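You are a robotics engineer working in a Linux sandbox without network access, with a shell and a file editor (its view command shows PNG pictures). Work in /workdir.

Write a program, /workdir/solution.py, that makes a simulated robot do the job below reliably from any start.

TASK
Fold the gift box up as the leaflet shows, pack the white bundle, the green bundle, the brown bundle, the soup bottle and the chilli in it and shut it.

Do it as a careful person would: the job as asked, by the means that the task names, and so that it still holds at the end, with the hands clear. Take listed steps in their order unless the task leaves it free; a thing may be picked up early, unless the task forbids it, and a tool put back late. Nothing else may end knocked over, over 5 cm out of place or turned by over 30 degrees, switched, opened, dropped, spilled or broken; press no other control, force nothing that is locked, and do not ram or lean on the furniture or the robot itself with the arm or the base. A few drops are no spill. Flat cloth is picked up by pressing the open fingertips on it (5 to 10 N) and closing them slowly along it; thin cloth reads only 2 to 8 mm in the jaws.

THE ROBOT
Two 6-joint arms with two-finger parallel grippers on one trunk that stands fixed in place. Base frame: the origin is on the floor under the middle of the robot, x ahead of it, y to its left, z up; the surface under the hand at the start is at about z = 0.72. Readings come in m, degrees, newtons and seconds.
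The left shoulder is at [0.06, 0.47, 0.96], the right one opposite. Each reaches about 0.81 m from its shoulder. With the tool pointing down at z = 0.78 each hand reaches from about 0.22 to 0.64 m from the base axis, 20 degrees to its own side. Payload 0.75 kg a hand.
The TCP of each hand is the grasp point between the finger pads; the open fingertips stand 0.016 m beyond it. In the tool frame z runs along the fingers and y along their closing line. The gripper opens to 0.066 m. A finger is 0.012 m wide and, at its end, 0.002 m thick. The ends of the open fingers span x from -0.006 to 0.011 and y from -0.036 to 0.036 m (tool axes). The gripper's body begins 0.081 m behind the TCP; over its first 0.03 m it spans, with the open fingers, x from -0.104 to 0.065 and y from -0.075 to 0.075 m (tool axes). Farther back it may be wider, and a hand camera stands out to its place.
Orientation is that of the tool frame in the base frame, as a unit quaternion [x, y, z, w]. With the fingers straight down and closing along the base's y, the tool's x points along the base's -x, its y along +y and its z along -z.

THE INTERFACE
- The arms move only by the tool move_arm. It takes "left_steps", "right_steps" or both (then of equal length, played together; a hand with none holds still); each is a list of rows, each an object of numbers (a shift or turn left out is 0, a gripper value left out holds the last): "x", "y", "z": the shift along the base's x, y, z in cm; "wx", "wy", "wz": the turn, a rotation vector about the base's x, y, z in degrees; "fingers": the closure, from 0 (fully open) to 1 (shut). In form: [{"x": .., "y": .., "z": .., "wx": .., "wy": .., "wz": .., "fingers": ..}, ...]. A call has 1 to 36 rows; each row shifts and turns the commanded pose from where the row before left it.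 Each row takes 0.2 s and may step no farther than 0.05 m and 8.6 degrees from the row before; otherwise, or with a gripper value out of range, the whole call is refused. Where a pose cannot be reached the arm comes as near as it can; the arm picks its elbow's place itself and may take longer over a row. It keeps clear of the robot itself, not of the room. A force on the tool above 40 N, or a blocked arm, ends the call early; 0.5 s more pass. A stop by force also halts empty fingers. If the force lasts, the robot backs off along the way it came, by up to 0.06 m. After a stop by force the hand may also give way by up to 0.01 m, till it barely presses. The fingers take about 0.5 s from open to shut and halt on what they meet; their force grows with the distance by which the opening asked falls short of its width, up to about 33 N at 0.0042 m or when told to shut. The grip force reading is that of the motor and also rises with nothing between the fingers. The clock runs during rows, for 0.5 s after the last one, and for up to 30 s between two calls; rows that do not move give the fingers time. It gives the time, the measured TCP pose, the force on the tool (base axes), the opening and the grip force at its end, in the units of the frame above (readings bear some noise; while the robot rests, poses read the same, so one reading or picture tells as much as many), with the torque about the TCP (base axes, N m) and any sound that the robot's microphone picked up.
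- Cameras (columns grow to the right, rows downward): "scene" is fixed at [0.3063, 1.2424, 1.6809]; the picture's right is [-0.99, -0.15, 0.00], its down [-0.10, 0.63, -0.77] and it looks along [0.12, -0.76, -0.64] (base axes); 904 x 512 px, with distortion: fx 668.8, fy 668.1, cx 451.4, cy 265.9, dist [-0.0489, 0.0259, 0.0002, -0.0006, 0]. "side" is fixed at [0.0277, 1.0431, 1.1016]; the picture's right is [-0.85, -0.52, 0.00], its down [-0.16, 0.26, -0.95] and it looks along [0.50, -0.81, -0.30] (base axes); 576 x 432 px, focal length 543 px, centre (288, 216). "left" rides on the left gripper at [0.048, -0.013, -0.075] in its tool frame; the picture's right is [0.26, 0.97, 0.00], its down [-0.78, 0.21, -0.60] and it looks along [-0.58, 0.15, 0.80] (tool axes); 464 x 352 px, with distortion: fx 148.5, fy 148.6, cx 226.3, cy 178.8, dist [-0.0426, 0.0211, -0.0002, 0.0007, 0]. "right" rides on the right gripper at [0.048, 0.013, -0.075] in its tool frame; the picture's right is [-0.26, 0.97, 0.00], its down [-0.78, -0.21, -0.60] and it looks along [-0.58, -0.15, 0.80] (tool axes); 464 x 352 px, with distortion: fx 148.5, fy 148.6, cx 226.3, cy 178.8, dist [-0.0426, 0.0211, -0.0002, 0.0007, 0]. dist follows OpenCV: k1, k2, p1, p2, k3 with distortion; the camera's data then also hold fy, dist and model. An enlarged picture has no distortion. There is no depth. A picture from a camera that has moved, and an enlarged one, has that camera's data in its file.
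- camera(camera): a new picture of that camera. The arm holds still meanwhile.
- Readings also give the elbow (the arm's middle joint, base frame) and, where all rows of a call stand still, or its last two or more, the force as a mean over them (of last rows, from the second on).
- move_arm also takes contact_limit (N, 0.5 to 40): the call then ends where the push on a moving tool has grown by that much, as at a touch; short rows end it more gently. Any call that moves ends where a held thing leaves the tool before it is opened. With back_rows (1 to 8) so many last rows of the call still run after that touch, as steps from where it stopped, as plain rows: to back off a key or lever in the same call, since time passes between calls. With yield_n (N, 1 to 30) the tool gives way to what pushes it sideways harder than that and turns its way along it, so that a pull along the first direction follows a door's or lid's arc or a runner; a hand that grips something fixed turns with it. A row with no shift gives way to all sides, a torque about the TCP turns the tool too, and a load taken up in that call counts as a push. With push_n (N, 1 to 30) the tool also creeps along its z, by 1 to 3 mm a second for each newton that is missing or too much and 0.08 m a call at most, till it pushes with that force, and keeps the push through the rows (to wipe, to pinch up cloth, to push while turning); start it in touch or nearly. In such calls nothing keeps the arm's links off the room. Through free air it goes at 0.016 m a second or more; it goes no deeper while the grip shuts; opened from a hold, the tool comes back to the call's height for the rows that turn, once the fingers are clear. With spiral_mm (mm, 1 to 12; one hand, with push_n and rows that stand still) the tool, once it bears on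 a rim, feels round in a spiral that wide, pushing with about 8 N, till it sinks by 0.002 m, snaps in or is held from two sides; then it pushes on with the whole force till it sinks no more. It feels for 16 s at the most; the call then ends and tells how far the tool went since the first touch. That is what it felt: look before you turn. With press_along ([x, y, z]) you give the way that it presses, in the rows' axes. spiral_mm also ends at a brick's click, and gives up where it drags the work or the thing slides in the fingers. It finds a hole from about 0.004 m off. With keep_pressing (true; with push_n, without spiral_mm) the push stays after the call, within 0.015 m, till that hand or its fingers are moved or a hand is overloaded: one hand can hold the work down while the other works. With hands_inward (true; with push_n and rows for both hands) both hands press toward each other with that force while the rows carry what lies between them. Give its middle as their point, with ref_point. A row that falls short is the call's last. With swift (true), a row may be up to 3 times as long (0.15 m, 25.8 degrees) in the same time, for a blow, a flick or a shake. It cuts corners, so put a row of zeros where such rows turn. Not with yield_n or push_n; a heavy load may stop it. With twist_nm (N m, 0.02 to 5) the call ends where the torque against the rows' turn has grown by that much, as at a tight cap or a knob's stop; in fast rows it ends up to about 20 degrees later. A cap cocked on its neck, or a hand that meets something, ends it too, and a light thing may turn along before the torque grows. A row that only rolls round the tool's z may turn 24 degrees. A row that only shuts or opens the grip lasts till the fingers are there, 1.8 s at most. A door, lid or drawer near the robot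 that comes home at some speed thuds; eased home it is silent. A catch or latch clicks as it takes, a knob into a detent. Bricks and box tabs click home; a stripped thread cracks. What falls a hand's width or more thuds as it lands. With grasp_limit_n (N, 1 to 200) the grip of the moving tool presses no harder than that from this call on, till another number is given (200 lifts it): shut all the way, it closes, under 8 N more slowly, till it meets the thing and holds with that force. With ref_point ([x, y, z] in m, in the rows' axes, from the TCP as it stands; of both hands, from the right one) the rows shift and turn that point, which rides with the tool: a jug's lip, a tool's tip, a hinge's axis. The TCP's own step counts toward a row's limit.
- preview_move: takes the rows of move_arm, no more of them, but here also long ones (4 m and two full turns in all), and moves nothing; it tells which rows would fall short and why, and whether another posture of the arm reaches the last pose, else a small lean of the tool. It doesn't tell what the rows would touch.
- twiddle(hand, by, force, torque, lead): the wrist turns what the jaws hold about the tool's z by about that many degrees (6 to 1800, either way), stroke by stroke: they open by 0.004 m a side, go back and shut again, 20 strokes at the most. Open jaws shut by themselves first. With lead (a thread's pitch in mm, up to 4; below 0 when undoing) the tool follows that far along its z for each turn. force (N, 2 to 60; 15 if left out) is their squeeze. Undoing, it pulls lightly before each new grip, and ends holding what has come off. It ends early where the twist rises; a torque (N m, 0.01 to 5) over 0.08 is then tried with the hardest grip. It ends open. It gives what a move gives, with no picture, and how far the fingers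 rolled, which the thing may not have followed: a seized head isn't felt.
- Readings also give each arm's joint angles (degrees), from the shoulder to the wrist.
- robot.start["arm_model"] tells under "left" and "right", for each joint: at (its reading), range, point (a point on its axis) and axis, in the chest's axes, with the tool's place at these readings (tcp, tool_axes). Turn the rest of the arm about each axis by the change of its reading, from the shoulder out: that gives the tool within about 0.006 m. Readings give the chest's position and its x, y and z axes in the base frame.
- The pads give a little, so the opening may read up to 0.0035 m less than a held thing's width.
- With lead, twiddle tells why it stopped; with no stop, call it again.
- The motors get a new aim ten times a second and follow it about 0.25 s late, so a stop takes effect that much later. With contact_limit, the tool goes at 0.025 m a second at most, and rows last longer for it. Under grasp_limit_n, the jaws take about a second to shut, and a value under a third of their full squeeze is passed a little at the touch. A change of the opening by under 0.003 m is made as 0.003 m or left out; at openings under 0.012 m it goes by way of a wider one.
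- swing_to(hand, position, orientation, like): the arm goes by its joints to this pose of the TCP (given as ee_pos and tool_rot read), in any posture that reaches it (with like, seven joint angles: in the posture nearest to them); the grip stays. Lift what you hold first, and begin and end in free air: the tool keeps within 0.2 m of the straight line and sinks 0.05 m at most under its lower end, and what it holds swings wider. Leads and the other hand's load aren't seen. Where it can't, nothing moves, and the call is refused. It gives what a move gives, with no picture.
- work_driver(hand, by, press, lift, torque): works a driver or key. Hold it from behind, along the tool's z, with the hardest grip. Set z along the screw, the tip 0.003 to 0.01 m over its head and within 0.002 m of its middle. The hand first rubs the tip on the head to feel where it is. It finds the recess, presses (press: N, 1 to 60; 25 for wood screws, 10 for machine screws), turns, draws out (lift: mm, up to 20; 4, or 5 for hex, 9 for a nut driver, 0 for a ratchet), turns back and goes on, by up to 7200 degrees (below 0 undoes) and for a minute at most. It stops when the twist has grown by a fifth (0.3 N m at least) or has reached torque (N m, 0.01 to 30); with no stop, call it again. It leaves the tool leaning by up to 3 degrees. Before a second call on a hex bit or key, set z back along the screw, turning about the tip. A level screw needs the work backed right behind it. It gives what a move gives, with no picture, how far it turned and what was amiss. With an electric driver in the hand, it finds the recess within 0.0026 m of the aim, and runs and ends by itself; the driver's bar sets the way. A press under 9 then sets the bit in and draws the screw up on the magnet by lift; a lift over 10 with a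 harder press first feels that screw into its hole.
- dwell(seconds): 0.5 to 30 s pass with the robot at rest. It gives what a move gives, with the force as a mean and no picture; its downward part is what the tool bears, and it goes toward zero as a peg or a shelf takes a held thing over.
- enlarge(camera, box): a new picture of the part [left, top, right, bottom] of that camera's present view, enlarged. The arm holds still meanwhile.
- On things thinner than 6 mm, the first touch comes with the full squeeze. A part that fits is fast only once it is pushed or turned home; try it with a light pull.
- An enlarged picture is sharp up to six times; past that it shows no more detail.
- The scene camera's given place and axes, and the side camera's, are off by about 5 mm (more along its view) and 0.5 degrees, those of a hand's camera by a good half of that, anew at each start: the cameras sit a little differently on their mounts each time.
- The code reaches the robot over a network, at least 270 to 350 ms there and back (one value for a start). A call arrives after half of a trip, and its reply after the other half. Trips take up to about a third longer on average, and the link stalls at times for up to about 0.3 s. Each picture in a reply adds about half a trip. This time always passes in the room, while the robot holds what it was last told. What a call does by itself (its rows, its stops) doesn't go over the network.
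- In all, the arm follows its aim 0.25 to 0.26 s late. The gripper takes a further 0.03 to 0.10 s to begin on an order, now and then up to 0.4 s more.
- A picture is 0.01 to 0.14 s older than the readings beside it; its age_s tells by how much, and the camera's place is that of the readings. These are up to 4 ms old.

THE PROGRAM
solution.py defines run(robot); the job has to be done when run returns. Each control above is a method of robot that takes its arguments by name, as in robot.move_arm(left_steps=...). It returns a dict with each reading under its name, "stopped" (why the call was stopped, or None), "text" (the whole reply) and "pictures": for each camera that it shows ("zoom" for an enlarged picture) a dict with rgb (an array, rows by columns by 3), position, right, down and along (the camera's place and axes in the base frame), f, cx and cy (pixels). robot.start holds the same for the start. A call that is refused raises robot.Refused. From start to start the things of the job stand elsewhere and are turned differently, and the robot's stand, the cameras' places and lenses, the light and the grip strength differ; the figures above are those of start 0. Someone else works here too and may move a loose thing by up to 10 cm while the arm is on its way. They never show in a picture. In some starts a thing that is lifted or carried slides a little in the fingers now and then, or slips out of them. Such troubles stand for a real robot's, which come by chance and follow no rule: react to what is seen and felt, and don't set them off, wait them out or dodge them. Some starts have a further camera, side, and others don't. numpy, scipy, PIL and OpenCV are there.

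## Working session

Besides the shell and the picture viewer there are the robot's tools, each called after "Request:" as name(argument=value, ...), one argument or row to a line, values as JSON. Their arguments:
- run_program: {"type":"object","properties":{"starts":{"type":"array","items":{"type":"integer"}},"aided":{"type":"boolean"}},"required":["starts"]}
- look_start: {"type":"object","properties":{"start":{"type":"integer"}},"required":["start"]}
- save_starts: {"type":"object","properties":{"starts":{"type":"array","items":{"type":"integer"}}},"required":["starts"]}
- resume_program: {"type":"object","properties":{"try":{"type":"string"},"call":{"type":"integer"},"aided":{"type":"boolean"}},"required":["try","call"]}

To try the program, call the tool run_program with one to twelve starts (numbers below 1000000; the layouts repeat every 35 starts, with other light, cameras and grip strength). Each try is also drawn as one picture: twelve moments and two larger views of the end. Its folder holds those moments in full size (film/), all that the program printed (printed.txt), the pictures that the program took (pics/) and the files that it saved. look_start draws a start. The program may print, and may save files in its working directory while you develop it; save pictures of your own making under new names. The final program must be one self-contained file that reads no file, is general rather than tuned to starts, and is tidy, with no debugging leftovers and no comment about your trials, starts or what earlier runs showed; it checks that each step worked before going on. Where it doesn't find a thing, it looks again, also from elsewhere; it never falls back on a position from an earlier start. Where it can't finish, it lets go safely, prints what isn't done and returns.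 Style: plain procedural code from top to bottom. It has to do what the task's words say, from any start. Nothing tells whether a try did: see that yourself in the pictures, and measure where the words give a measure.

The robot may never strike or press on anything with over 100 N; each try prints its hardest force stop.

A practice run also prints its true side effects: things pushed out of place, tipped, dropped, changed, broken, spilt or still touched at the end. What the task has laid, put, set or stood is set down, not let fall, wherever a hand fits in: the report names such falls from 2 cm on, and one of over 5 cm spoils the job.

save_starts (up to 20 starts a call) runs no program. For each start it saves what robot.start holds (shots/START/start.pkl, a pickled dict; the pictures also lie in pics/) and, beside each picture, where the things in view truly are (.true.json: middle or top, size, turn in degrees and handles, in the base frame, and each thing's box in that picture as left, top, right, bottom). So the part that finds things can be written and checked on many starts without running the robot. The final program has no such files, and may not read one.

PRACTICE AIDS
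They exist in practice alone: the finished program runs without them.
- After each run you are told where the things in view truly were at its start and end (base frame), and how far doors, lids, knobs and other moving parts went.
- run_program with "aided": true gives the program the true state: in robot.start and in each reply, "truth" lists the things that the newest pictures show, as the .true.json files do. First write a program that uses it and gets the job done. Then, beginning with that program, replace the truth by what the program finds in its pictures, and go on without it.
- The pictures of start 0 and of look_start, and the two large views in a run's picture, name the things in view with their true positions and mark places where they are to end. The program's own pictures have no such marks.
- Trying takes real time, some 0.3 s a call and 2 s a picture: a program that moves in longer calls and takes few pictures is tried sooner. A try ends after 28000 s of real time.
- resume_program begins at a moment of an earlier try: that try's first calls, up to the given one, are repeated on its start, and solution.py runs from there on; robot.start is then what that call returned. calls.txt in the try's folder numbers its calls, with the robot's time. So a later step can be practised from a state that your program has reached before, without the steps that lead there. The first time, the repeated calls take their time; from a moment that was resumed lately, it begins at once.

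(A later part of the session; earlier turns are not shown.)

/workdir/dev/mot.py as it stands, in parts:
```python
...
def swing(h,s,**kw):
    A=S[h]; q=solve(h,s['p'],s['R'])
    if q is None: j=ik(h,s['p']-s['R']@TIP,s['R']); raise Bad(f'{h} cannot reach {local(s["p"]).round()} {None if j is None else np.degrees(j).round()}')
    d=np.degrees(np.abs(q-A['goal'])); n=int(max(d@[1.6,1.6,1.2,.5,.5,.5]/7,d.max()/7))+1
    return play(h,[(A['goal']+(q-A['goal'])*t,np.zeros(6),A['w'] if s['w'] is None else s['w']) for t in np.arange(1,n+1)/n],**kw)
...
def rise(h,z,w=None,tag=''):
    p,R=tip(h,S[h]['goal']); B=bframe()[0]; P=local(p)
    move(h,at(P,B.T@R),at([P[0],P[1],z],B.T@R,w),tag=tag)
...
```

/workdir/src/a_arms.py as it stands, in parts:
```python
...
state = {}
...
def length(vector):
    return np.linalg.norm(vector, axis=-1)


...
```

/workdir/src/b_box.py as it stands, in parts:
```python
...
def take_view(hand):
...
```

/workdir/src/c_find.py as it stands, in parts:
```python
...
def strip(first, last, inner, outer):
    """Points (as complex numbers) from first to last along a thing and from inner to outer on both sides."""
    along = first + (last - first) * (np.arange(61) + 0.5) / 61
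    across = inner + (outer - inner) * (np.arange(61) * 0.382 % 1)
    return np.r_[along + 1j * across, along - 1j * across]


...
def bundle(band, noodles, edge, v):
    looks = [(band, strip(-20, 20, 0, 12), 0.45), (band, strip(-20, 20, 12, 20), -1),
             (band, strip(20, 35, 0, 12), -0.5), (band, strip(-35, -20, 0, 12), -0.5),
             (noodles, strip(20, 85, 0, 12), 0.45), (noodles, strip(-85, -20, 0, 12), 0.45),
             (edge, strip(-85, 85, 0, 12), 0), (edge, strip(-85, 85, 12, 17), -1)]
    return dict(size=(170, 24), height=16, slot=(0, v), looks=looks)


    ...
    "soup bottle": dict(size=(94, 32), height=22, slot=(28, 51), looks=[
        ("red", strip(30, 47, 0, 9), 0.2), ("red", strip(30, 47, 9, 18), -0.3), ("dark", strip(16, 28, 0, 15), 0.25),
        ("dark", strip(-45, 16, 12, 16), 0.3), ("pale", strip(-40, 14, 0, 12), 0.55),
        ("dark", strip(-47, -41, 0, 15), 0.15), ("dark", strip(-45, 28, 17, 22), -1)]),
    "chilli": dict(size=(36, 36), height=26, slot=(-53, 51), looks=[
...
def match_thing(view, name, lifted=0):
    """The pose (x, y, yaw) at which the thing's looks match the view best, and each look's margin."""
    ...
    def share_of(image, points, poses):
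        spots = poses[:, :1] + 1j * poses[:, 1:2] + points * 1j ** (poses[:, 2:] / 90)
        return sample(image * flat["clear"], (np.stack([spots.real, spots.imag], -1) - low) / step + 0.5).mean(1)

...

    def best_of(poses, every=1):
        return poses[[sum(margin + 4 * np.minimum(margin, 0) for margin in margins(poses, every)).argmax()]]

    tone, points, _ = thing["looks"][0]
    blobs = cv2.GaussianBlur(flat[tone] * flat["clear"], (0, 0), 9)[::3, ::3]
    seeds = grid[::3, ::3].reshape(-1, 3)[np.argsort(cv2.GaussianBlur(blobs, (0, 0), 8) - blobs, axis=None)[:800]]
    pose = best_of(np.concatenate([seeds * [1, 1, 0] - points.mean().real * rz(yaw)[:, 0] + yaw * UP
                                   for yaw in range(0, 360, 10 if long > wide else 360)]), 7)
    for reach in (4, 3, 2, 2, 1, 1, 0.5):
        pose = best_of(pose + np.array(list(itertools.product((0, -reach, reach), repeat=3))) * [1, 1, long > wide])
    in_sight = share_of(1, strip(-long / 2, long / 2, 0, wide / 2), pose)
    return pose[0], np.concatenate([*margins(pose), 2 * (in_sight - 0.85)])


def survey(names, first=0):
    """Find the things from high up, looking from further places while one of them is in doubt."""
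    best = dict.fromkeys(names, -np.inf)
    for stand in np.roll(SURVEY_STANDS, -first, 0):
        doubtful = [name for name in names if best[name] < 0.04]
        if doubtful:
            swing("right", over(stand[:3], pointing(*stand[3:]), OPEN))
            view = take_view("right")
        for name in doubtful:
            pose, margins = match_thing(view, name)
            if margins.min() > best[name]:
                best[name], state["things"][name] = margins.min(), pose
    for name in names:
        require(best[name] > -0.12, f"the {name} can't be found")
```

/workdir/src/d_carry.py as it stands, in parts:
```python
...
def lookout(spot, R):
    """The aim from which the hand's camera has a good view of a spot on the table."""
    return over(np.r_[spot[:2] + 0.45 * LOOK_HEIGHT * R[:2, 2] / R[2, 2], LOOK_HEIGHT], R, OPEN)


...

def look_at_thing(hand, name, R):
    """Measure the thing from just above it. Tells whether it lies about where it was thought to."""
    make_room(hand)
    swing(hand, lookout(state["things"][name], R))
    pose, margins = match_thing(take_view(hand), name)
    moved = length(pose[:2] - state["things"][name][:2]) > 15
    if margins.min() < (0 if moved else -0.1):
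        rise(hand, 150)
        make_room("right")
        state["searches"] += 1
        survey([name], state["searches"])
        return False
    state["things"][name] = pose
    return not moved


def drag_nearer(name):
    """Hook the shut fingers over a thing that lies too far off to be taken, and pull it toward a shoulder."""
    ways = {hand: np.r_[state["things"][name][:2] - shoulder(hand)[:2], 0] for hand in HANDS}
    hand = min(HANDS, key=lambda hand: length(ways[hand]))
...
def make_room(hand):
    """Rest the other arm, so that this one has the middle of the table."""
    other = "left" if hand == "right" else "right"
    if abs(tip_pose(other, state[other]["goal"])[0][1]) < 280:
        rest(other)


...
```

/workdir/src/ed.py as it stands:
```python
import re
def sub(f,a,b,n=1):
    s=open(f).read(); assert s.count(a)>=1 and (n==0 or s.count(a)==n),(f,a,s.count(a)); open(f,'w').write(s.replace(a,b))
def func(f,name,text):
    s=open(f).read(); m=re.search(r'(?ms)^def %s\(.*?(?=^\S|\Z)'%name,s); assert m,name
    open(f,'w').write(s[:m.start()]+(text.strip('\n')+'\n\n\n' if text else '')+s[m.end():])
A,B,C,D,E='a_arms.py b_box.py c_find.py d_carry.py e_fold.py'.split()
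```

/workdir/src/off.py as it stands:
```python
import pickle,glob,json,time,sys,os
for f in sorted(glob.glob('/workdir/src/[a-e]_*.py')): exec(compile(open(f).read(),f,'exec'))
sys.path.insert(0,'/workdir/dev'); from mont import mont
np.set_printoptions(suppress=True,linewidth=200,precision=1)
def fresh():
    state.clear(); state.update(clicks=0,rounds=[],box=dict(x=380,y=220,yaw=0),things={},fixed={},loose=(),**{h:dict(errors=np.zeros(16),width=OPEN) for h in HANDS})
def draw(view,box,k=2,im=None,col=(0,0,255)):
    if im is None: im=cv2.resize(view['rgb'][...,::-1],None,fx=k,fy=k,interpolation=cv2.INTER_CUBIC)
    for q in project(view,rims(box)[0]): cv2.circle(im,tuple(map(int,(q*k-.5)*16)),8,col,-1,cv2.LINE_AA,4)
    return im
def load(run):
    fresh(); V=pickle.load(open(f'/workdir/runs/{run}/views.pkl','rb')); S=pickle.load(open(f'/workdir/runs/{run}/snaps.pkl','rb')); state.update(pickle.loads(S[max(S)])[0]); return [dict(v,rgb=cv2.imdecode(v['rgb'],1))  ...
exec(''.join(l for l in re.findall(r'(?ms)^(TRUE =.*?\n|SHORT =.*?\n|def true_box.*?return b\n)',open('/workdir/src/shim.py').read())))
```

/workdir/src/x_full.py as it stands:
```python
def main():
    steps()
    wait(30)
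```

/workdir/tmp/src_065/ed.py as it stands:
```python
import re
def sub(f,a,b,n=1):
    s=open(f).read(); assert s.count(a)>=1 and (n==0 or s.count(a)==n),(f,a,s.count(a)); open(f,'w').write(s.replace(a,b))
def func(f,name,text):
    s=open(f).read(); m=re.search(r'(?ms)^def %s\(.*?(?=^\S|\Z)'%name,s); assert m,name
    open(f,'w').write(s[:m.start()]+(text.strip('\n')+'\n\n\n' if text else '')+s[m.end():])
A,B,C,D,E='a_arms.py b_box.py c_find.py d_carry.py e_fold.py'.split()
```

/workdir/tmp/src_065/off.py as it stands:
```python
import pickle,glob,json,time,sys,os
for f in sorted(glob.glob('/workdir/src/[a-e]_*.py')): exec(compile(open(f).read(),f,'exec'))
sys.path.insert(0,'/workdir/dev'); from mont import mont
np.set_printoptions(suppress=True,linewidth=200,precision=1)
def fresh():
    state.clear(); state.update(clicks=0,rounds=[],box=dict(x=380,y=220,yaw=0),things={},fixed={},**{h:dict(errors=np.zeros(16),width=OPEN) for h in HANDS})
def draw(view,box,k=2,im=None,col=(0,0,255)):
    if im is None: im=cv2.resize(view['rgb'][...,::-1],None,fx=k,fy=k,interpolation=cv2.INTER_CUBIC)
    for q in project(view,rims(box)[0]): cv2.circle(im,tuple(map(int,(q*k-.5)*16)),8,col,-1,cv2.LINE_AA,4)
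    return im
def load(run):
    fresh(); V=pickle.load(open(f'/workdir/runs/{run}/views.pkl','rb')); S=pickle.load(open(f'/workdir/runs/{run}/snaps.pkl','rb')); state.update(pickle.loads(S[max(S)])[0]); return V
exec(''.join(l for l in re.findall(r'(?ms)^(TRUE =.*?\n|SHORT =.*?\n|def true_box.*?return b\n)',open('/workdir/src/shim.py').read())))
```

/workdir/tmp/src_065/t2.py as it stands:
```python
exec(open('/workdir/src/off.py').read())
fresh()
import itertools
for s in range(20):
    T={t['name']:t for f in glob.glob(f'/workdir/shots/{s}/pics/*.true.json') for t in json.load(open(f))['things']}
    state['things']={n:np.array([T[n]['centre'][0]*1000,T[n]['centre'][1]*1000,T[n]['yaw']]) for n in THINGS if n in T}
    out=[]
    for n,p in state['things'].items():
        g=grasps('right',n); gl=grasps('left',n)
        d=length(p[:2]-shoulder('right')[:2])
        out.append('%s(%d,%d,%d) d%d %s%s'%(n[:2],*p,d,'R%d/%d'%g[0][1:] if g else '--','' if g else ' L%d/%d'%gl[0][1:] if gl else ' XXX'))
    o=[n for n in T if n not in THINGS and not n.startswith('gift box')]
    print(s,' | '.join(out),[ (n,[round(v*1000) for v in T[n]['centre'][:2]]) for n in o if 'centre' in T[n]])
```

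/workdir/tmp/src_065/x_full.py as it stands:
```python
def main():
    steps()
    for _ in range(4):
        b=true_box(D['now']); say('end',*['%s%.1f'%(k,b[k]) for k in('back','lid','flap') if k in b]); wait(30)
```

View /workdir/tmp/m.png

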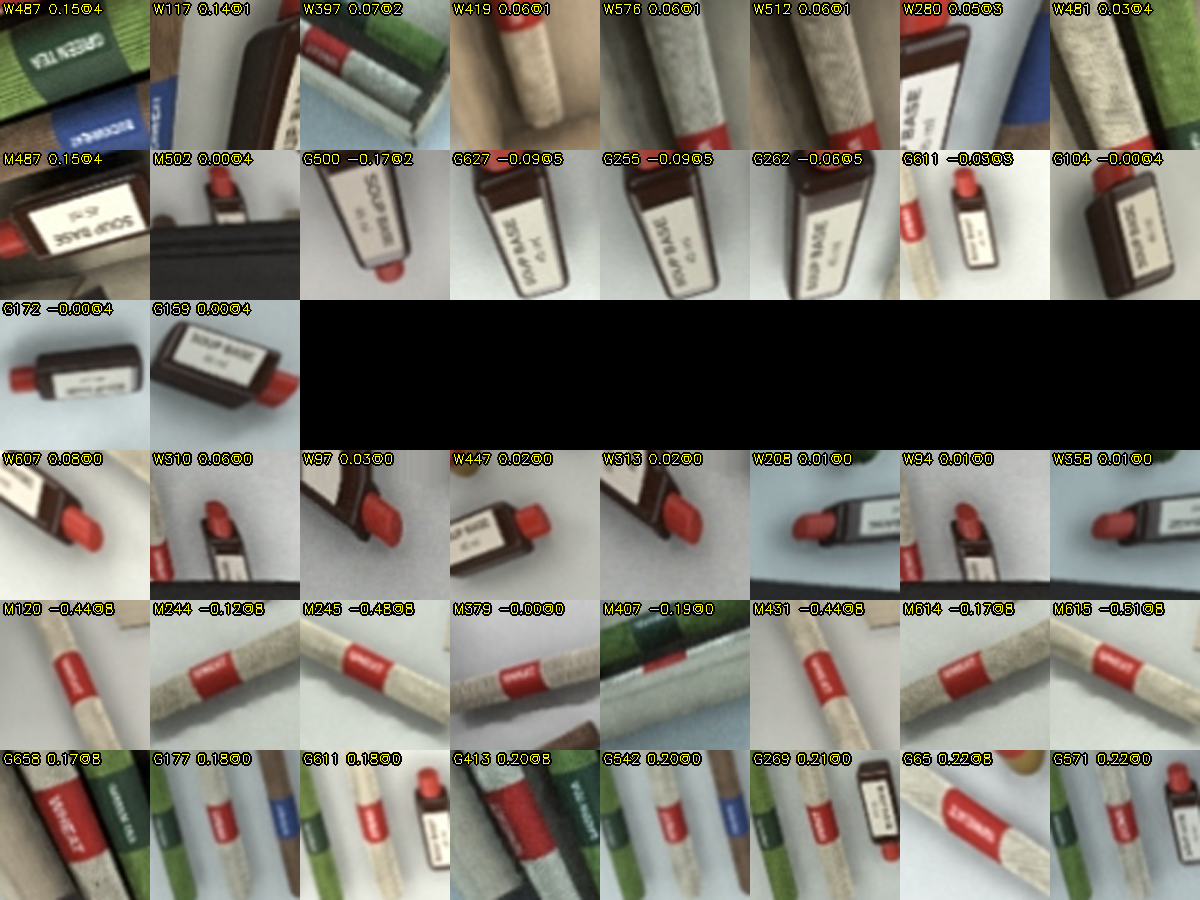

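```bash
cd /workdir/src; python3 - <<'E'
exec(open('ed.py').read())
sub(C,'(band, strip(-20, 20, 0, 12), 0.45)','(band, strip(-20, 20, 0, 12), 0.5)')
sub(C,'''        ("red", strip(30, 47, 0, 9), 0.2), ("red", strip(30, 47, 9, 18), -0.3), ("dark", strip(16, 28, 0, 15), 0.25),
        ("dark", strip(-45, 16, 12, 16), 0.3), ("pale", strip(-40, 14, 0, 12), 0.55),
        ("dark", strip(-47, -41, 0, 15), 0.15), ("dark", strip(-45, 28, 17, 22), -1)]),''',
'''        ("red", strip(30, 47, 0, 9), 0.2), ("red", strip(30, 47, 9, 18), -0.3), ("red", strip(52, 62, 0, 9), -0.3),
        ("dark", strip(16, 28, 0, 15), 0.25), ("dark", strip(-45, 16, 12, 16), 0.3),
        ("dark", strip(-47, -41, 0, 15), 0.15), ("dark", strip(-45, 28, 17, 22), -1),
        ("pale", strip(-40, 14, 0, 12), 0.55)]),''')
sub(C,'''    def best_of(poses, every=1):
        return poses[[sum(margin + 4 * np.minimum(margin, 0) for margin in margins(poses, every)).argmax()]]
''','''    def in_sight(poses, every=1):
        return 2 * (share_of(1, strip(-long / 2, long / 2, 0, wide / 2)[::every], poses) - 0.85)

    def best_of(poses, every=1):
        scores = sum(margin + 4 * np.minimum(margin, 0) for margin in margins(poses, every))
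        return poses[[(scores + in_sight(poses, every)).argmax()]]
''')
sub(C,'''    in_sight = share_of(1, strip(-long / 2, long / 2, 0, wide / 2), pose)
    return pose[0], np.concatenate([*margins(pose), 2 * (in_sight - 0.85)])''','''    return pose[0], np.concatenate([*margins(pose), in_sight(pose)])''')
sub(C,'best[name] < 0.04','best[name] < 0.1')
func(D,'look_at_thing','''
def look_at_thing(hand, name, R):
    """Measure the thing from just above it. Tells whether it lies about where it was thought to.

    Glare may spoil its looks, so each search that leads back to the same place makes a poor match count for more.
    """
    make_room(hand)
    swing(hand, lookout(state["things"][name], R))
    pose, margins = match_thing(take_view(hand), name)
    moved = length(pose[:2] - state["things"][name][:2]) > 15
    if margins.min() < (0 if moved else -0.1 * (1 + state["searches"])):
        rise(hand, 150)
        make_room("right")
        survey([name], state["searches"])
        state["searches"] += 1
        return False
    state["things"][name], state["searches"] = pose, 0
    return not moved
''')
E
for n in chilli "soup bottle" "white bundle" "green bundle" "brown bundle"; do N="$n" python3 t2.py; done
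```

```text
chilli near 104 [0.15 0.17 0.19] 384:-0.05@6 231:0.04@5 370:0.05@13 | far 126 [0.15 0.18 0.19] | wrong 518:-0.06@7 485:-0.09@0 283:-0.10@0 192:-0.10@2 643:-0.11@8 | missed 0 bias -0.3
soup bottle near 92 [0.01 0.17 0.27] 500:-0.17@3 255:-0.09@5 627:-0.09@5 | far 111 [0.01 0.11 0.19] | wrong 487:0.15@7 117:0.14@1 576:0.07@1 580:0.07@1 578:0.07@1 | missed 2 bias 0.3
white bundle near 93 [0.25 0.28 0.3 ] 658:0.19@8 413:0.20@8 553:0.23@8 | far 96 [0.19 0.22 0.26] | wrong 607:0.03@0 310:0.01@0 313:0.00@0 97:-0.00@0 246:-0.01@0 | missed 2 bias -0.3
green bundle near 82 [0.19 0.23 0.26] 55:0.00@8 557:0.10@0 520:0.19@0 | far 88 [0.05 0.1  0.19] | wrong 487:-0.07@2 94:-0.35@0 117:-0.42@5 109:-0.43@8 104:-0.43@5 | missed 1 bias 0.2
brown bundle near 87 [0.27 0.3  0.3 ] 487:-0.36@4 276:0.26@8 49:0.26@8 | far 98 [0.11 0.24 0.3 ] | wrong 474:-0.45@4 16:-0.48@0 333:-0.48@0 153:-0.49@0 649:-0.50@0 | missed 0 bias 0.5
```

```bash
cd /workdir/src; ./mk x_full.py; time P=TROUBLE python3 dry.py 3 15 9 10 16 17 18 19; rm -rf ../tmp/src_069; cp -r ../src ../tmp/src_069; df -h /workdir | tail -1; cat ../dev/last
```

```text
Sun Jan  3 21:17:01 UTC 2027

3 DONE 661 t1391 {'x': 444, 'y': 152, 'yaw': 18, 'Fr': 0, 'To': 0, 'In': 0, 'Ba': 0, 'FS': 0, 'FBE': 0, 'NS': 0, 'NBE': 0, 'NFE': 0}

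15 DONE 639 t1349 {'x': 420, 'y': 267, 'yaw': 4, 'Fr': 0, 'To': 0, 'In': 0, 'Ba': 0, 'FS': 0, 'FFE': 0, 'NS': 0, 'NBE': 0, 'NFE': 0}

9 DONE 631 t1329 {'x': 399, 'y': 111, 'yaw': 15, 'Fr': 0, 'To': 0, 'In': 0, 'Ba': 0, 'FS': 0, 'FFE': 0, 'NS': 0, 'NBE': 0, 'NFE': 0}

10 DONE 704 t1494 {'x': 427, 'y': 309, 'yaw': 25, 'Fr': 0, 'To': 0, 'In': 0, 'Ba': 0, 'FS': 0, 'FFE': 0, 'NS': 0, 'NBE': 0, 'NFE': 0}

16 DONE 682 t1450 {'x': 383, 'y': 340, 'yaw': 12, 'Fr': 0, 'To': 0, 'In': 0, 'Ba': 0, 'FS': 0, 'FBE': 0, 'FFE': 0, 'FW': 0}

17 DONE 668 t1409 {'x': 376, 'y': 231, 'yaw': 26, 'Fr': 0, 'To': 0, 'In': 0, 'Ba': 0, 'FS': 0, 'FFE': 0, 'NS': 0, 'NBE': 0, 'NFE': 0}

18 DONE 654 t1383 {'x': 366, 'y': 159, 'yaw': 23, 'Fr': 0, 'To': 0, 'In': 0, 'Ba': 0, 'FS': 0, 'FFE': 0, 'NS': 0, 'NBE': 0, 'NFE': 0}

19 DONE 682 t1437 {'x': 350, 'y': 230, 'yaw': 16, 'Fr': 0, 'To': 0, 'In': 0, 'Ba': 0, 'FS': 0, 'FBE': 0, 'FFE': 0, 'NS': 0, 'NFE': 0}
/dev/vda        252G  3.3G   78G   4% /
#!/bin/bash
# last [cols width]: the newest run's log and a montage of its zooms
d=$(ls -d /workdir/runs/* | tail -1); echo $d; cut -c1-200 $d/out.txt | tail -${N:-80}; tail -5 $d/printed.txt
ls $d/pics/*_zoom.png >/dev/null 2>&1 && python3 /workdir/dev/mont.py ${1:-3} ${2:-480} g=0.8 $d/pics/*_zoom.png
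real	0m36.836s
user	0m36.763s
sys	0m0.224s
```

Request:
run_program(
  starts=[3,15,9,10,16,17,18,19,35,37,39,40],
  aided=true,
)

```text
start 3: the program ran to its end; ended at 1058 s after 444 calls; force stops 0; side effects: none; picture: runs/069_start3/film.png
truly, at the start (base frame, m): gift box middle [0.444, 0.152, 0.721], turned 18.0 degrees; white bundle middle [0.369, -0.107, 0.73], turned 6.0 degrees; gift box inside top [0.443, 0.154, 0.723], turned 18.0 degrees; green bundle middle [0.427, -0.221, 0.73], turned 30.0 degrees; brown bundle middle [0.512, -0.362, 0.73], turned 178.0 degrees; soup bottle middle [0.59, -0.063, 0.732], turned -156.0 degrees; chilli middle [0.703, -0.207, 0.733], turned 43.0 degrees; gift box left side middle [0.322, 0.113, 0.721], turned to 0.0 degrees (shut 90.0, open 0.0); gift box back wall middle [0.411, 0.255, 0.721], turned to -0.0 degrees (shut 90.0, open 0.0); gift box left back ear middle [0.29, 0.216, 0.721], turned to 0.0 degrees (shut 90.0, open 0.0); gift box front wall middle [0.477, 0.049, 0.721], turned to -0.0 degrees (shut 90.0, open 0.0); gift box left front ear middle [0.354, 0.011, 0.721], turned to -0.0 degrees (shut 90.0, open 0.0); gift box wall top middle [0.486, 0.02, 0.721], turned to -0.0 degrees (shut 90.0, open 0.0); gift box inner wall middle [0.495, -0.008, 0.721], turned to -0.0 degrees (shut 90.0, open 0.0); gift box right side middle [0.566, 0.191, 0.721], turned to 0.0 degrees (shut 90.0, open 0.0); gift box right back ear middle [0.534, 0.293, 0.721], turned to 0.0 degrees (shut 90.0, open 0.0)
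truly, at the end (base frame, m): gift box middle [0.394, 0.151, 0.722], turned 9.0 degrees; white bundle middle [0.438, -0.547, 0.73], turned 91.0 degrees; gift box inside top [0.394, 0.153, 0.723], turned 9.0 degrees; green bundle middle [0.318, -0.55, 0.73], turned 90.0 degrees; brown bundle middle [0.376, -0.546, 0.73], turned 91.0 degrees; soup bottle middle [0.495, -0.547, 0.732], turned -89.0 degrees; chilli middle [0.539, -0.474, 0.733], turned 102.0 degrees; gift box lid middle [0.362, 0.36, 0.721], turned to -0.0 degrees (shut 90.0, open 0.0); gift box lid flap middle [0.347, 0.457, 0.722], turned to 0.1 degrees (shut 90.0, open 0.0); gift box left lid wing middle [0.246, 0.345, 0.722], turned to 0.1 degrees (shut 90.0, open 0.0); gift box back wall middle [0.378, 0.258, 0.722], turned to 0.0 degrees (shut 90.0, open 0.0); gift box right lid wing middle [0.478, 0.381, 0.722], turned to 0.0 degrees (shut 90.0, open 0.0); gift box left back ear middle [0.253, 0.238, 0.729], turned to 0.0 degrees (shut 90.0, open 0.0); gift box right back ear middle [0.504, 0.277, 0.728], turned to 0.0 degrees (shut 90.0, open 0.0); gift box left side middle [0.269, 0.132, 0.729], turned to 16.2 degrees (shut 90.0, open 0.0); gift box right side middle [0.52, 0.17, 0.728], turned to 14.5 degrees (shut 90.0, open 0.0)
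truly, parts that move: gift box left side turns from 90 (shut) to 0 (open) degrees: 0 at the start, 0 to 39.7 on the way, 16.2 at the end; gift box back wall turns from 90 (shut) to 0 (open) degrees: -0 at the start, -0 to -0 on the way, 0 at the end; gift box left back ear turns from 90 (shut) to 0 (open) degrees: 0 at the start, 0 to 0 on the way, 0 at the end; gift box front wall turns from 90 (shut) to 0 (open) degrees: -0 at the start, -0 to 0.1 on the way, 0.1 at the end; gift box left front ear turns from 90 (shut) to 0 (open) degrees: -0 at the start, -0 to -0 on the way, 0 at the end; gift box wall top turns from 90 (shut) to 0 (open) degrees: -0 at the start, -0 to -0 on the way, -0 at the end; gift box inner wall turns from 90 (shut) to 0 (open) degrees: -0 at the start, -0 to -0 on the way, -0 at the end; gift box right side turns from 90 (shut) to 0 (open) degrees: 0 at the start, 0 to 37.9 on the way, 14.5 at the end
Trouble: the left arm was stopped on its way.
Trouble: the left arm was stopped on its way.
Trouble: the left arm was stopped on its way.

start 15: the program ran to its end; ended at 1627 s after 687 calls; force stops 1, the hardest at 40 N; side effects: gift box flap is still touched; gift box right side is still touched; picture: runs/069_start15/film.png
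truly, at the start (base frame, m): gift box middle [0.42, 0.267, 0.721], turned 4.0 degrees; white bundle middle [0.402, -0.018, 0.73], turned -1.0 degrees; gift box inside top [0.42, 0.269, 0.723], turned 4.0 degrees; green bundle middle [0.333, -0.115, 0.73], turned 10.0 degrees; brown bundle middle [0.437, -0.28, 0.73], turned 95.0 degrees; soup bottle middle [0.552, -0.156, 0.732], turned 3.0 degrees; chilli middle [0.533, 0.023, 0.733], turned 29.0 degrees; gift box front wall middle [0.427, 0.159, 0.721], turned to -0.0 degrees (shut 90.0, open 0.0); gift box left front ear middle [0.3, 0.151, 0.721], turned to -0.0 degrees (shut 90.0, open 0.0); gift box left side middle [0.292, 0.258, 0.721], turned to 0.0 degrees (shut 90.0, open 0.0); gift box wall top middle [0.429, 0.129, 0.721], turned to -0.0 degrees (shut 90.0, open 0.0); gift box inner wall middle [0.431, 0.1, 0.721], turned to -0.0 degrees (shut 90.0, open 0.0); gift box back wall middle [0.412, 0.375, 0.721], turned to -0.0 degrees (shut 90.0, open 0.0); gift box left back ear middle [0.285, 0.366, 0.721], turned to 0.0 degrees (shut 90.0, open 0.0); gift box right front ear middle [0.555, 0.169, 0.721], turned to -0.0 degrees (shut 90.0, open 0.0); gift box right side middle [0.548, 0.276, 0.721], turned to 0.0 degrees (shut 90.0, open 0.0)
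truly, at the end (base frame, m): gift box middle [0.277, -0.268, 0.781], turned 40.0 degrees; white bundle middle [0.415, -0.551, 0.73], turned -92.0 degrees; gift box inside top [0.275, -0.267, 0.781], turned 40.0 degrees; green bundle middle [0.353, -0.554, 0.73], turned 89.0 degrees; brown bundle middle [0.293, -0.549, 0.73], turned 89.0 degrees; soup bottle middle [0.474, -0.562, 0.732], turned 87.0 degrees; chilli middle [0.508, -0.483, 0.733], turned 57.0 degrees; gift box right front ear middle [0.346, -0.295, 0.871], turned to 80.9 degrees (shut 90.0, open 0.0); gift box wall top middle [0.302, -0.366, 0.854], turned to -4.2 degrees (shut 90.0, open 0.0); gift box inner wall middle [0.287, -0.37, 0.878], turned to 37.0 degrees (shut 90.0, open 0.0); gift box front wall middle [0.308, -0.35, 0.829], turned to 51.8 degrees (shut 90.0, open 0.0); gift box right side middle [0.331, -0.21, 0.855], turned to 80.7 degrees (shut 90.0, open 0.0); gift box left front ear middle [0.248, -0.374, 0.791], turned to 87.7 degrees (shut 90.0, open 0.0); gift box right back ear middle [0.273, -0.158, 0.818], turned to 82.9 degrees (shut 90.0, open 0.0); gift box left side middle [0.194, -0.324, 0.75], turned to 90.5 degrees (shut 90.0, open 0.0); gift box back wall middle [0.229, -0.178, 0.745], turned to -0.7 degrees (shut 90.0, open 0.0)
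truly, parts that move: gift box front wall turns from 90 (shut) to 0 (open) degrees: -0 at the start, -0.1 to 90.5 on the way, 51.8 at the end; gift box left front ear turns from 90 (shut) to 0 (open) degrees: -0 at the start, -67.5 to 154.6 on the way, 87.7 at the end; gift box left side turns from 90 (shut) to 0 (open) degrees: 0 at the start, 0 to 157.5 on the way, 90.5 at the end; gift box wall top turns from 90 (shut) to 0 (open) degrees: -0 at the start, -21.2 to 97.8 on the way, -4.2 at the end; gift box inner wall turns from 90 (shut) to 0 (open) degrees: -0 at the start, -0 to 89.1 on the way, 37 at the end; gift box back wall turns from 90 (shut) to 0 (open) degrees: -0 at the start, -1.8 to 2 on the way, -0.7 at the end; gift box left back ear turns from 90 (shut) to 0 (open) degrees: 0 at the start, -67.5 to 155.8 on the way, 83 at the end; gift box right front ear turns from 90 (shut) to 0 (open) degrees: -0 at the start, -77.4 to 153.6 on the way, 80.9 at the end
Trouble: the left arm was stopped on its way.
Trouble: the box can't be seen.
Trouble: the left arm cannot reach where it has to go.

start 9: the program ran to its end; ended at 1913 s after 792 calls; force stops 0; side effects: none; picture: runs/069_start9/film.png
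truly, at the start (base frame, m): gift box middle [0.399, 0.111, 0.721], turned 15.0 degrees; white bundle middle [0.467, -0.145, 0.73], turned -7.0 degrees; gift box inside top [0.398, 0.113, 0.723], turned 15.0 degrees; green bundle middle [0.341, -0.219, 0.73], turned -3.0 degrees; brown bundle middle [0.313, -0.306, 0.73], turned 2.0 degrees; soup bottle middle [0.552, -0.236, 0.732], turned 88.0 degrees; chilli middle [0.517, -0.355, 0.733], turned 4.0 degrees; gift box left front ear middle [0.303, -0.026, 0.721], turned to -0.0 degrees (shut 90.0, open 0.0); gift box left side middle [0.275, 0.078, 0.721], turned to 0.0 degrees (shut 90.0, open 0.0); gift box front wall middle [0.427, 0.007, 0.721], turned to -0.0 degrees (shut 90.0, open 0.0); gift box wall top middle [0.435, -0.022, 0.721], turned to -0.0 degrees (shut 90.0, open 0.0); gift box inner wall middle [0.442, -0.05, 0.721], turned to -0.0 degrees (shut 90.0, open 0.0); gift box left back ear middle [0.247, 0.182, 0.721], turned to 0.0 degrees (shut 90.0, open 0.0); gift box back wall middle [0.37, 0.216, 0.721], turned to -0.0 degrees (shut 90.0, open 0.0); gift box right front ear middle [0.55, 0.041, 0.721], turned to -0.0 degrees (shut 90.0, open 0.0); gift box right side middle [0.522, 0.145, 0.721], turned to 0.0 degrees (shut 90.0, open 0.0)
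truly, at the end (base frame, m): gift box middle [0.389, -0.062, 0.721], turned -1.0 degrees; white bundle middle [0.387, -0.109, 0.733], turned -1.0 degrees; gift box inside top [0.389, -0.06, 0.723], turned -1.0 degrees; green bundle middle [0.389, -0.078, 0.733], turned -2.0 degrees; brown bundle middle [0.387, -0.05, 0.733], turned -3.0 degrees; soup bottle middle [0.422, -0.014, 0.735], turned 179.0 degrees; chilli middle [0.339, -0.013, 0.736], turned 92.0 degrees; gift box wall top middle [0.387, -0.14, 0.775], turned to 90.4 degrees (shut 90.0, open 0.0); gift box front wall middle [0.387, -0.143, 0.748], turned to 89.5 degrees (shut 90.0, open 0.0); gift box lid flap middle [0.387, -0.132, 0.755], turned to 88.0 degrees (shut 90.0, open 0.0); gift box inner wall middle [0.387, -0.136, 0.748], turned to 88.8 degrees (shut 90.0, open 0.0); gift box left front ear middle [0.315, -0.138, 0.748], turned to 89.6 degrees (shut 90.0, open 0.0); gift box right front ear middle [0.459, -0.142, 0.748], turned to 89.6 degrees (shut 90.0, open 0.0); gift box lid middle [0.389, -0.054, 0.776], turned to 91.6 degrees (shut 90.0, open 0.0); gift box left lid wing middle [0.293, -0.056, 0.755], turned to 92.9 degrees (shut 90.0, open 0.0); gift box left side middle [0.287, -0.059, 0.748], turned to 89.6 degrees (shut 90.0, open 0.0)
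truly, parts that move: gift box left front ear turns from 90 (shut) to 0 (open) degrees: -0 at the start, -69.1 to 155.2 on the way, 89.6 at the end; gift box left side turns from 90 (shut) to 0 (open) degrees: 0 at the start, 0 to 158 on the way, 89.6 at the end; gift box front wall turns from 90 (shut) to 0 (open) degrees: -0 at the start, -0.1 to 90.5 on the way, 89.5 at the end; gift box wall top turns from 90 (shut) to 0 (open) degrees: -0 at the start, -0.1 to 97.8 on the way, 90.4 at the end; gift box inner wall turns from 90 (shut) to 0 (open) degrees: -0 at the start, -0 to 110 on the way, 88.8 at the end; gift box left back ear turns from 90 (shut) to 0 (open) degrees: 0 at the start, -69 to 156.8 on the way, 89.5 at the end; gift box back wall turns from 90 (shut) to 0 (open) degrees: -0 at the start, -0.2 to 90.5 on the way, 87.6 at the end; gift box right front ear turns from 90 (shut) to 0 (open) degrees: -0 at the start, -76.6 to 154.9 on the way, 89.6 at the end

start 10: the program ran to its end; ended at 1946 s after 814 calls; force stops 0; side effects: none; picture: runs/069_start10/film.png
truly, at the start (base frame, m): gift box middle [0.427, 0.309, 0.721], turned 25.0 degrees; white bundle middle [0.28, -0.221, 0.73], turned 15.0 degrees; gift box inside top [0.426, 0.31, 0.723], turned 25.0 degrees; green bundle middle [0.405, 0.035, 0.73], turned 3.0 degrees; brown bundle middle [0.552, 0.058, 0.73], turned -78.0 degrees; soup bottle middle [0.384, -0.113, 0.732], turned -160.0 degrees; chilli middle [0.536, -0.145, 0.733], turned 108.0 degrees; gift box left front ear middle [0.357, 0.157, 0.721], turned to -0.0 degrees (shut 90.0, open 0.0); gift box left side middle [0.311, 0.254, 0.721], turned to 0.0 degrees (shut 90.0, open 0.0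); gift box front wall middle [0.473, 0.211, 0.721], turned to -0.0 degrees (shut 90.0, open 0.0); gift box wall top middle [0.486, 0.184, 0.721], turned to -0.0 degrees (shut 90.0, open 0.0); gift box inner wall middle [0.498, 0.157, 0.721], turned to -0.0 degrees (shut 90.0, open 0.0); gift box left back ear middle [0.265, 0.351, 0.721], turned to 0.0 degrees (shut 90.0, open 0.0); gift box back wall middle [0.38, 0.407, 0.721], turned to -0.0 degrees (shut 90.0, open 0.0); gift box right front ear middle [0.588, 0.266, 0.721], turned to -0.0 degrees (shut 90.0, open 0.0); gift box right side middle [0.542, 0.363, 0.721], turned to 0.0 degrees (shut 90.0, open 0.0)
truly, at the end (base frame, m): gift box middle [0.392, -0.063, 0.721], turned 0.0 degrees; white bundle middle [0.392, -0.108, 0.733], turned -180.0 degrees; gift box inside top [0.392, -0.062, 0.723], turned 0.0 degrees; green bundle middle [0.391, -0.082, 0.734], turned 179.0 degrees; brown bundle middle [0.392, -0.051, 0.733], turned 0.0 degrees; soup bottle middle [0.419, -0.015, 0.735], turned 0.0 degrees; chilli middle [0.34, -0.015, 0.736], turned 167.0 degrees; gift box wall top middle [0.393, -0.142, 0.775], turned to 90.0 degrees (shut 90.0, open 0.0); gift box front wall middle [0.393, -0.145, 0.748], turned to 89.5 degrees (shut 90.0, open 0.0); gift box left front ear middle [0.32, -0.142, 0.748], turned to 89.6 degrees (shut 90.0, open 0.0); gift box lid flap middle [0.393, -0.134, 0.754], turned to 87.9 degrees (shut 90.0, open 0.0); gift box inner wall middle [0.393, -0.138, 0.748], turned to 89.2 degrees (shut 90.0, open 0.0); gift box right front ear middle [0.465, -0.141, 0.748], turned to 89.6 degrees (shut 90.0, open 0.0); gift box lid middle [0.392, -0.056, 0.775], turned to 91.8 degrees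 (shut 90.0, open 0.0); gift box left lid wing middle [0.296, -0.06, 0.755], turned to 92.7 degrees (shut 90.0, open 0.0); gift box left side middle [0.291, -0.064, 0.748], turned to 89.5 degrees (shut 90.0, open 0.0)
truly, parts that move: gift box left front ear turns from 90 (shut) to 0 (open) degrees: -0 at the start, -0 to 90 on the way, 89.6 at the end; gift box left side turns from 90 (shut) to 0 (open) degrees: 0 at the start, 0 to 89.5 on the way, 89.5 at the end; gift box front wall turns from 90 (shut) to 0 (open) degrees: -0 at the start, -0 to 90.5 on the way, 89.5 at the end; gift box wall top turns from 90 (shut) to 0 (open) degrees: -0 at the start, -0 to 90.1 on the way, 90 at the end; gift box inner wall turns from 90 (shut) to 0 (open) degrees: -0 at the start, -0 to 89.2 on the way, 89.2 at the end; gift box left back ear turns from 90 (shut) to 0 (open) degrees: 0 at the start, 0 to 90.1 on the way, 89.5 at the end; gift box back wall turns from 90 (shut) to 0 (open) degrees: -0 at the start, -0 to 90.5 on the way, 87.6 at the end; gift box right front ear turns from 90 (shut) to 0 (open) degrees: -0 at the start, -0 to 90.7 on the way, 89.6 at the end

start 16: the program ran to its end; ended at 2077 s after 886 calls; force stops 0; side effects: none; picture: runs/069_start16/film.png
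truly, at the start (base frame, m): gift box middle [0.383, 0.34, 0.721], turned 12.0 degrees; white bundle middle [0.361, 0.064, 0.73], turned 19.0 degrees; gift box inside top [0.382, 0.341, 0.723], turned 12.0 degrees; green bundle middle [0.329, -0.133, 0.73], turned -118.0 degrees; brown bundle middle [0.502, -0.109, 0.73], turned -118.0 degrees; soup bottle middle [0.514, 0.054, 0.732], turned 25.0 degrees; chilli middle [0.556, 0.129, 0.733], turned 54.0 degrees; gift box right side middle [0.508, 0.366, 0.721], turned to 0.0 degrees (shut 90.0, open 0.0); gift box right back ear middle [0.486, 0.471, 0.721], turned to 0.0 degrees (shut 90.0, open 0.0); gift box back wall middle [0.361, 0.446, 0.721], turned to -0.0 degrees (shut 90.0, open 0.0); leaflet middle [0.687, 0.416, 0.853], turned -80.0 degrees; gift box right front ear middle [0.53, 0.261, 0.721], turned to -0.0 degrees (shut 90.0, open 0.0); gift box front wall middle [0.405, 0.234, 0.721], turned to -0.0 degrees (shut 90.0, open 0.0); gift box wall top middle [0.411, 0.204, 0.721], turned to -0.0 degrees (shut 90.0, open 0.0); gift box right lid wing middle [0.454, 0.574, 0.721], turned to 0.0 degrees (shut 90.0, open 0.0); gift box inner wall middle [0.417, 0.176, 0.721], turned to -0.0 degrees (shut 90.0, open 0.0)
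truly, at the end (base frame, m): gift box middle [0.398, -0.078, 0.721], turned -1.0 degrees; white bundle middle [0.398, -0.131, 0.733], turned -179.0 degrees; gift box inside top [0.398, -0.076, 0.723], turned -1.0 degrees; green bundle middle [0.398, -0.096, 0.733], turned -1.0 degrees; brown bundle middle [0.396, -0.067, 0.733], turned -1.0 degrees; soup bottle middle [0.425, -0.03, 0.735], turned 0.0 degrees; chilli middle [0.345, -0.023, 0.736], turned 37.0 degrees; gift box wall top middle [0.397, -0.157, 0.774], turned to 91.8 degrees (shut 90.0, open 0.0); gift box front wall middle [0.397, -0.16, 0.748], turned to 89.5 degrees (shut 90.0, open 0.0); gift box left front ear middle [0.325, -0.156, 0.748], turned to 89.6 degrees (shut 90.0, open 0.0); gift box inner wall middle [0.397, -0.153, 0.748], turned to 87.5 degrees (shut 90.0, open 0.0); gift box lid flap middle [0.397, -0.148, 0.751], turned to 86.8 degrees (shut 90.0, open 0.0); gift box right front ear middle [0.469, -0.157, 0.748], turned to 89.6 degrees (shut 90.0, open 0.0); gift box lid middle [0.398, -0.071, 0.774], turned to 92.9 degrees (shut 90.0, open 0.0); gift box left lid wing middle [0.302, -0.073, 0.753], turned to 92.8 degrees (shut 90.0, open 0.0); gift box left side middle [0.296, -0.077, 0.748], turned to 89.5 degrees (shut 90.0, open 0.0)
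truly, parts that move: gift box right side turns from 90 (shut) to 0 (open) degrees: 0 at the start, 0 to 160.5 on the way, 89.5 at the end; gift box right back ear turns from 90 (shut) to 0 (open) degrees: 0 at the start, -76.9 to 155.2 on the way, 89.5 at the end; gift box back wall turns from 90 (shut) to 0 (open) degrees: -0 at the start, -0.3 to 90.5 on the way, 87.7 at the end; gift box right front ear turns from 90 (shut) to 0 (open) degrees: -0 at the start, -76.9 to 155.5 on the way, 89.6 at the end; gift box front wall turns from 90 (shut) to 0 (open) degrees: -0 at the start, -0.2 to 90.5 on the way, 89.5 at the end; gift box wall top turns from 90 (shut) to 0 (open) degrees: -0 at the start, -0.6 to 97.7 on the way, 91.8 at the end; gift box right lid wing turns from 90 (shut) to 0 (open) degrees: 0 at the start, 0 to 172 on the way, 92.3 at the end; gift box inner wall turns from 90 (shut) to 0 (open) degrees: -0 at the start, -0 to 109.3 on the way, 87.5 at the end

start 17: the program ran to its end; ended at 1644 s after 725 calls; force stops 0; side effects: none; picture: runs/069_start17/film.png
truly, at the start (base frame, m): gift box middle [0.376, 0.231, 0.721], turned 26.0 degrees; white bundle middle [0.331, -0.019, 0.73], turned 8.0 degrees; gift box inside top [0.376, 0.233, 0.723], turned 26.0 degrees; green bundle middle [0.417, -0.127, 0.73], turned -3.0 degrees; brown bundle middle [0.39, -0.185, 0.73], turned 1.0 degrees; soup bottle middle [0.378, -0.313, 0.732], turned -53.0 degrees; chilli middle [0.548, -0.279, 0.733], turned 20.0 degrees; gift box front wall middle [0.423, 0.134, 0.721], turned to -0.0 degrees (shut 90.0, open 0.0); gift box wall top middle [0.436, 0.107, 0.721], turned to -0.0 degrees (shut 90.0, open 0.0);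 gift box inner wall middle [0.449, 0.08, 0.721], turned to -0.0 degrees (shut 90.0, open 0.0); gift box left front ear middle [0.308, 0.079, 0.721], turned to -0.0 degrees (shut 90.0, open 0.0); gift box left side middle [0.261, 0.176, 0.721], turned to 0.0 degrees (shut 90.0, open 0.0); gift box right front ear middle [0.538, 0.19, 0.721], turned to -0.0 degrees (shut 90.0, open 0.0); gift box right side middle [0.492, 0.287, 0.721], turned to 0.0 degrees (shut 90.0, open 0.0); gift box back wall middle [0.329, 0.329, 0.721], turned to -0.0 degrees (shut 90.0, open 0.0); gift box left back ear middle [0.214, 0.273, 0.721], turned to 0.0 degrees (shut 90.0, open 0.0)
truly, at the end (base frame, m): gift box middle [0.379, -0.061, 0.722], turned 1.0 degrees; white bundle middle [0.48, -0.552, 0.73], turned 90.0 degrees; gift box inside top [0.378, -0.059, 0.723], turned 1.0 degrees; green bundle middle [0.421, -0.55, 0.73], turned -90.0 degrees; brown bundle middle [0.36, -0.556, 0.73], turned 90.0 degrees; soup bottle middle [0.299, -0.55, 0.732], turned -90.0 degrees; chilli middle [0.548, -0.279, 0.733], turned 20.0 degrees; gift box wall top middle [0.38, -0.139, 0.774], turned to 92.1 degrees (shut 90.0, open 0.0); gift box lid flap middle [0.373, 0.249, 0.722], turned to 0.1 degrees (shut 90.0, open 0.0); gift box front wall middle [0.38, -0.142, 0.748], turned to 89.5 degrees (shut 90.0, open 0.0); gift box left front ear middle [0.308, -0.14, 0.748], turned to 89.6 degrees (shut 90.0, open 0.0); gift box inner wall middle [0.38, -0.135, 0.748], turned to 87.2 degrees (shut 90.0, open 0.0); gift box right front ear middle [0.452, -0.138, 0.748], turned to 89.6 degrees (shut 90.0, open 0.0); gift box lid middle [0.375, 0.151, 0.721], turned to 0.0 degrees (shut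 90.0, open 0.0); gift box left side middle [0.277, -0.062, 0.748], turned to 90.0 degrees (shut 90.0, open 0.0); gift box left lid wing middle [0.257, 0.152, 0.722], turned to 0.0 degrees (shut 90.0, open 0.0)
truly, parts that move: gift box front wall turns from 90 (shut) to 0 (open) degrees: -0 at the start, -0.1 to 90.5 on the way, 89.5 at the end; gift box wall top turns from 90 (shut) to 0 (open) degrees: -0 at the start, -0.2 to 97.6 on the way, 92.1 at the end; gift box inner wall turns from 90 (shut) to 0 (open) degrees: -0 at the start, -0 to 109.5 on the way, 87.2 at the end; gift box left front ear turns from 90 (shut) to 0 (open) degrees: -0 at the start, -67.5 to 155.4 on the way, 89.6 at the end; gift box left side turns from 90 (shut) to 0 (open) degrees: 0 at the start, 0 to 157.5 on the way, 90 at the end; gift box right front ear turns from 90 (shut) to 0 (open) degrees: -0 at the start, -78.1 to 154.6 on the way, 89.6 at the end; gift box right side turns from 90 (shut) to 0 (open) degrees: 0 at the start, 0 to 160.8 on the way, 90 at the end; gift box back wall turns from 90 (shut) to 0 (open) degrees: -0 at the start, -0.8 to -0 on the way, -0 at the end
Trouble: the left arm was stopped on its way.
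Trouble: the left arm was stopped on its way.
Trouble: the left arm was stopped on its way.

start 18: the program ran to its end; ended at 1929 s after 800 calls; force stops 0; side effects: none; picture: runs/069_start18/film.png
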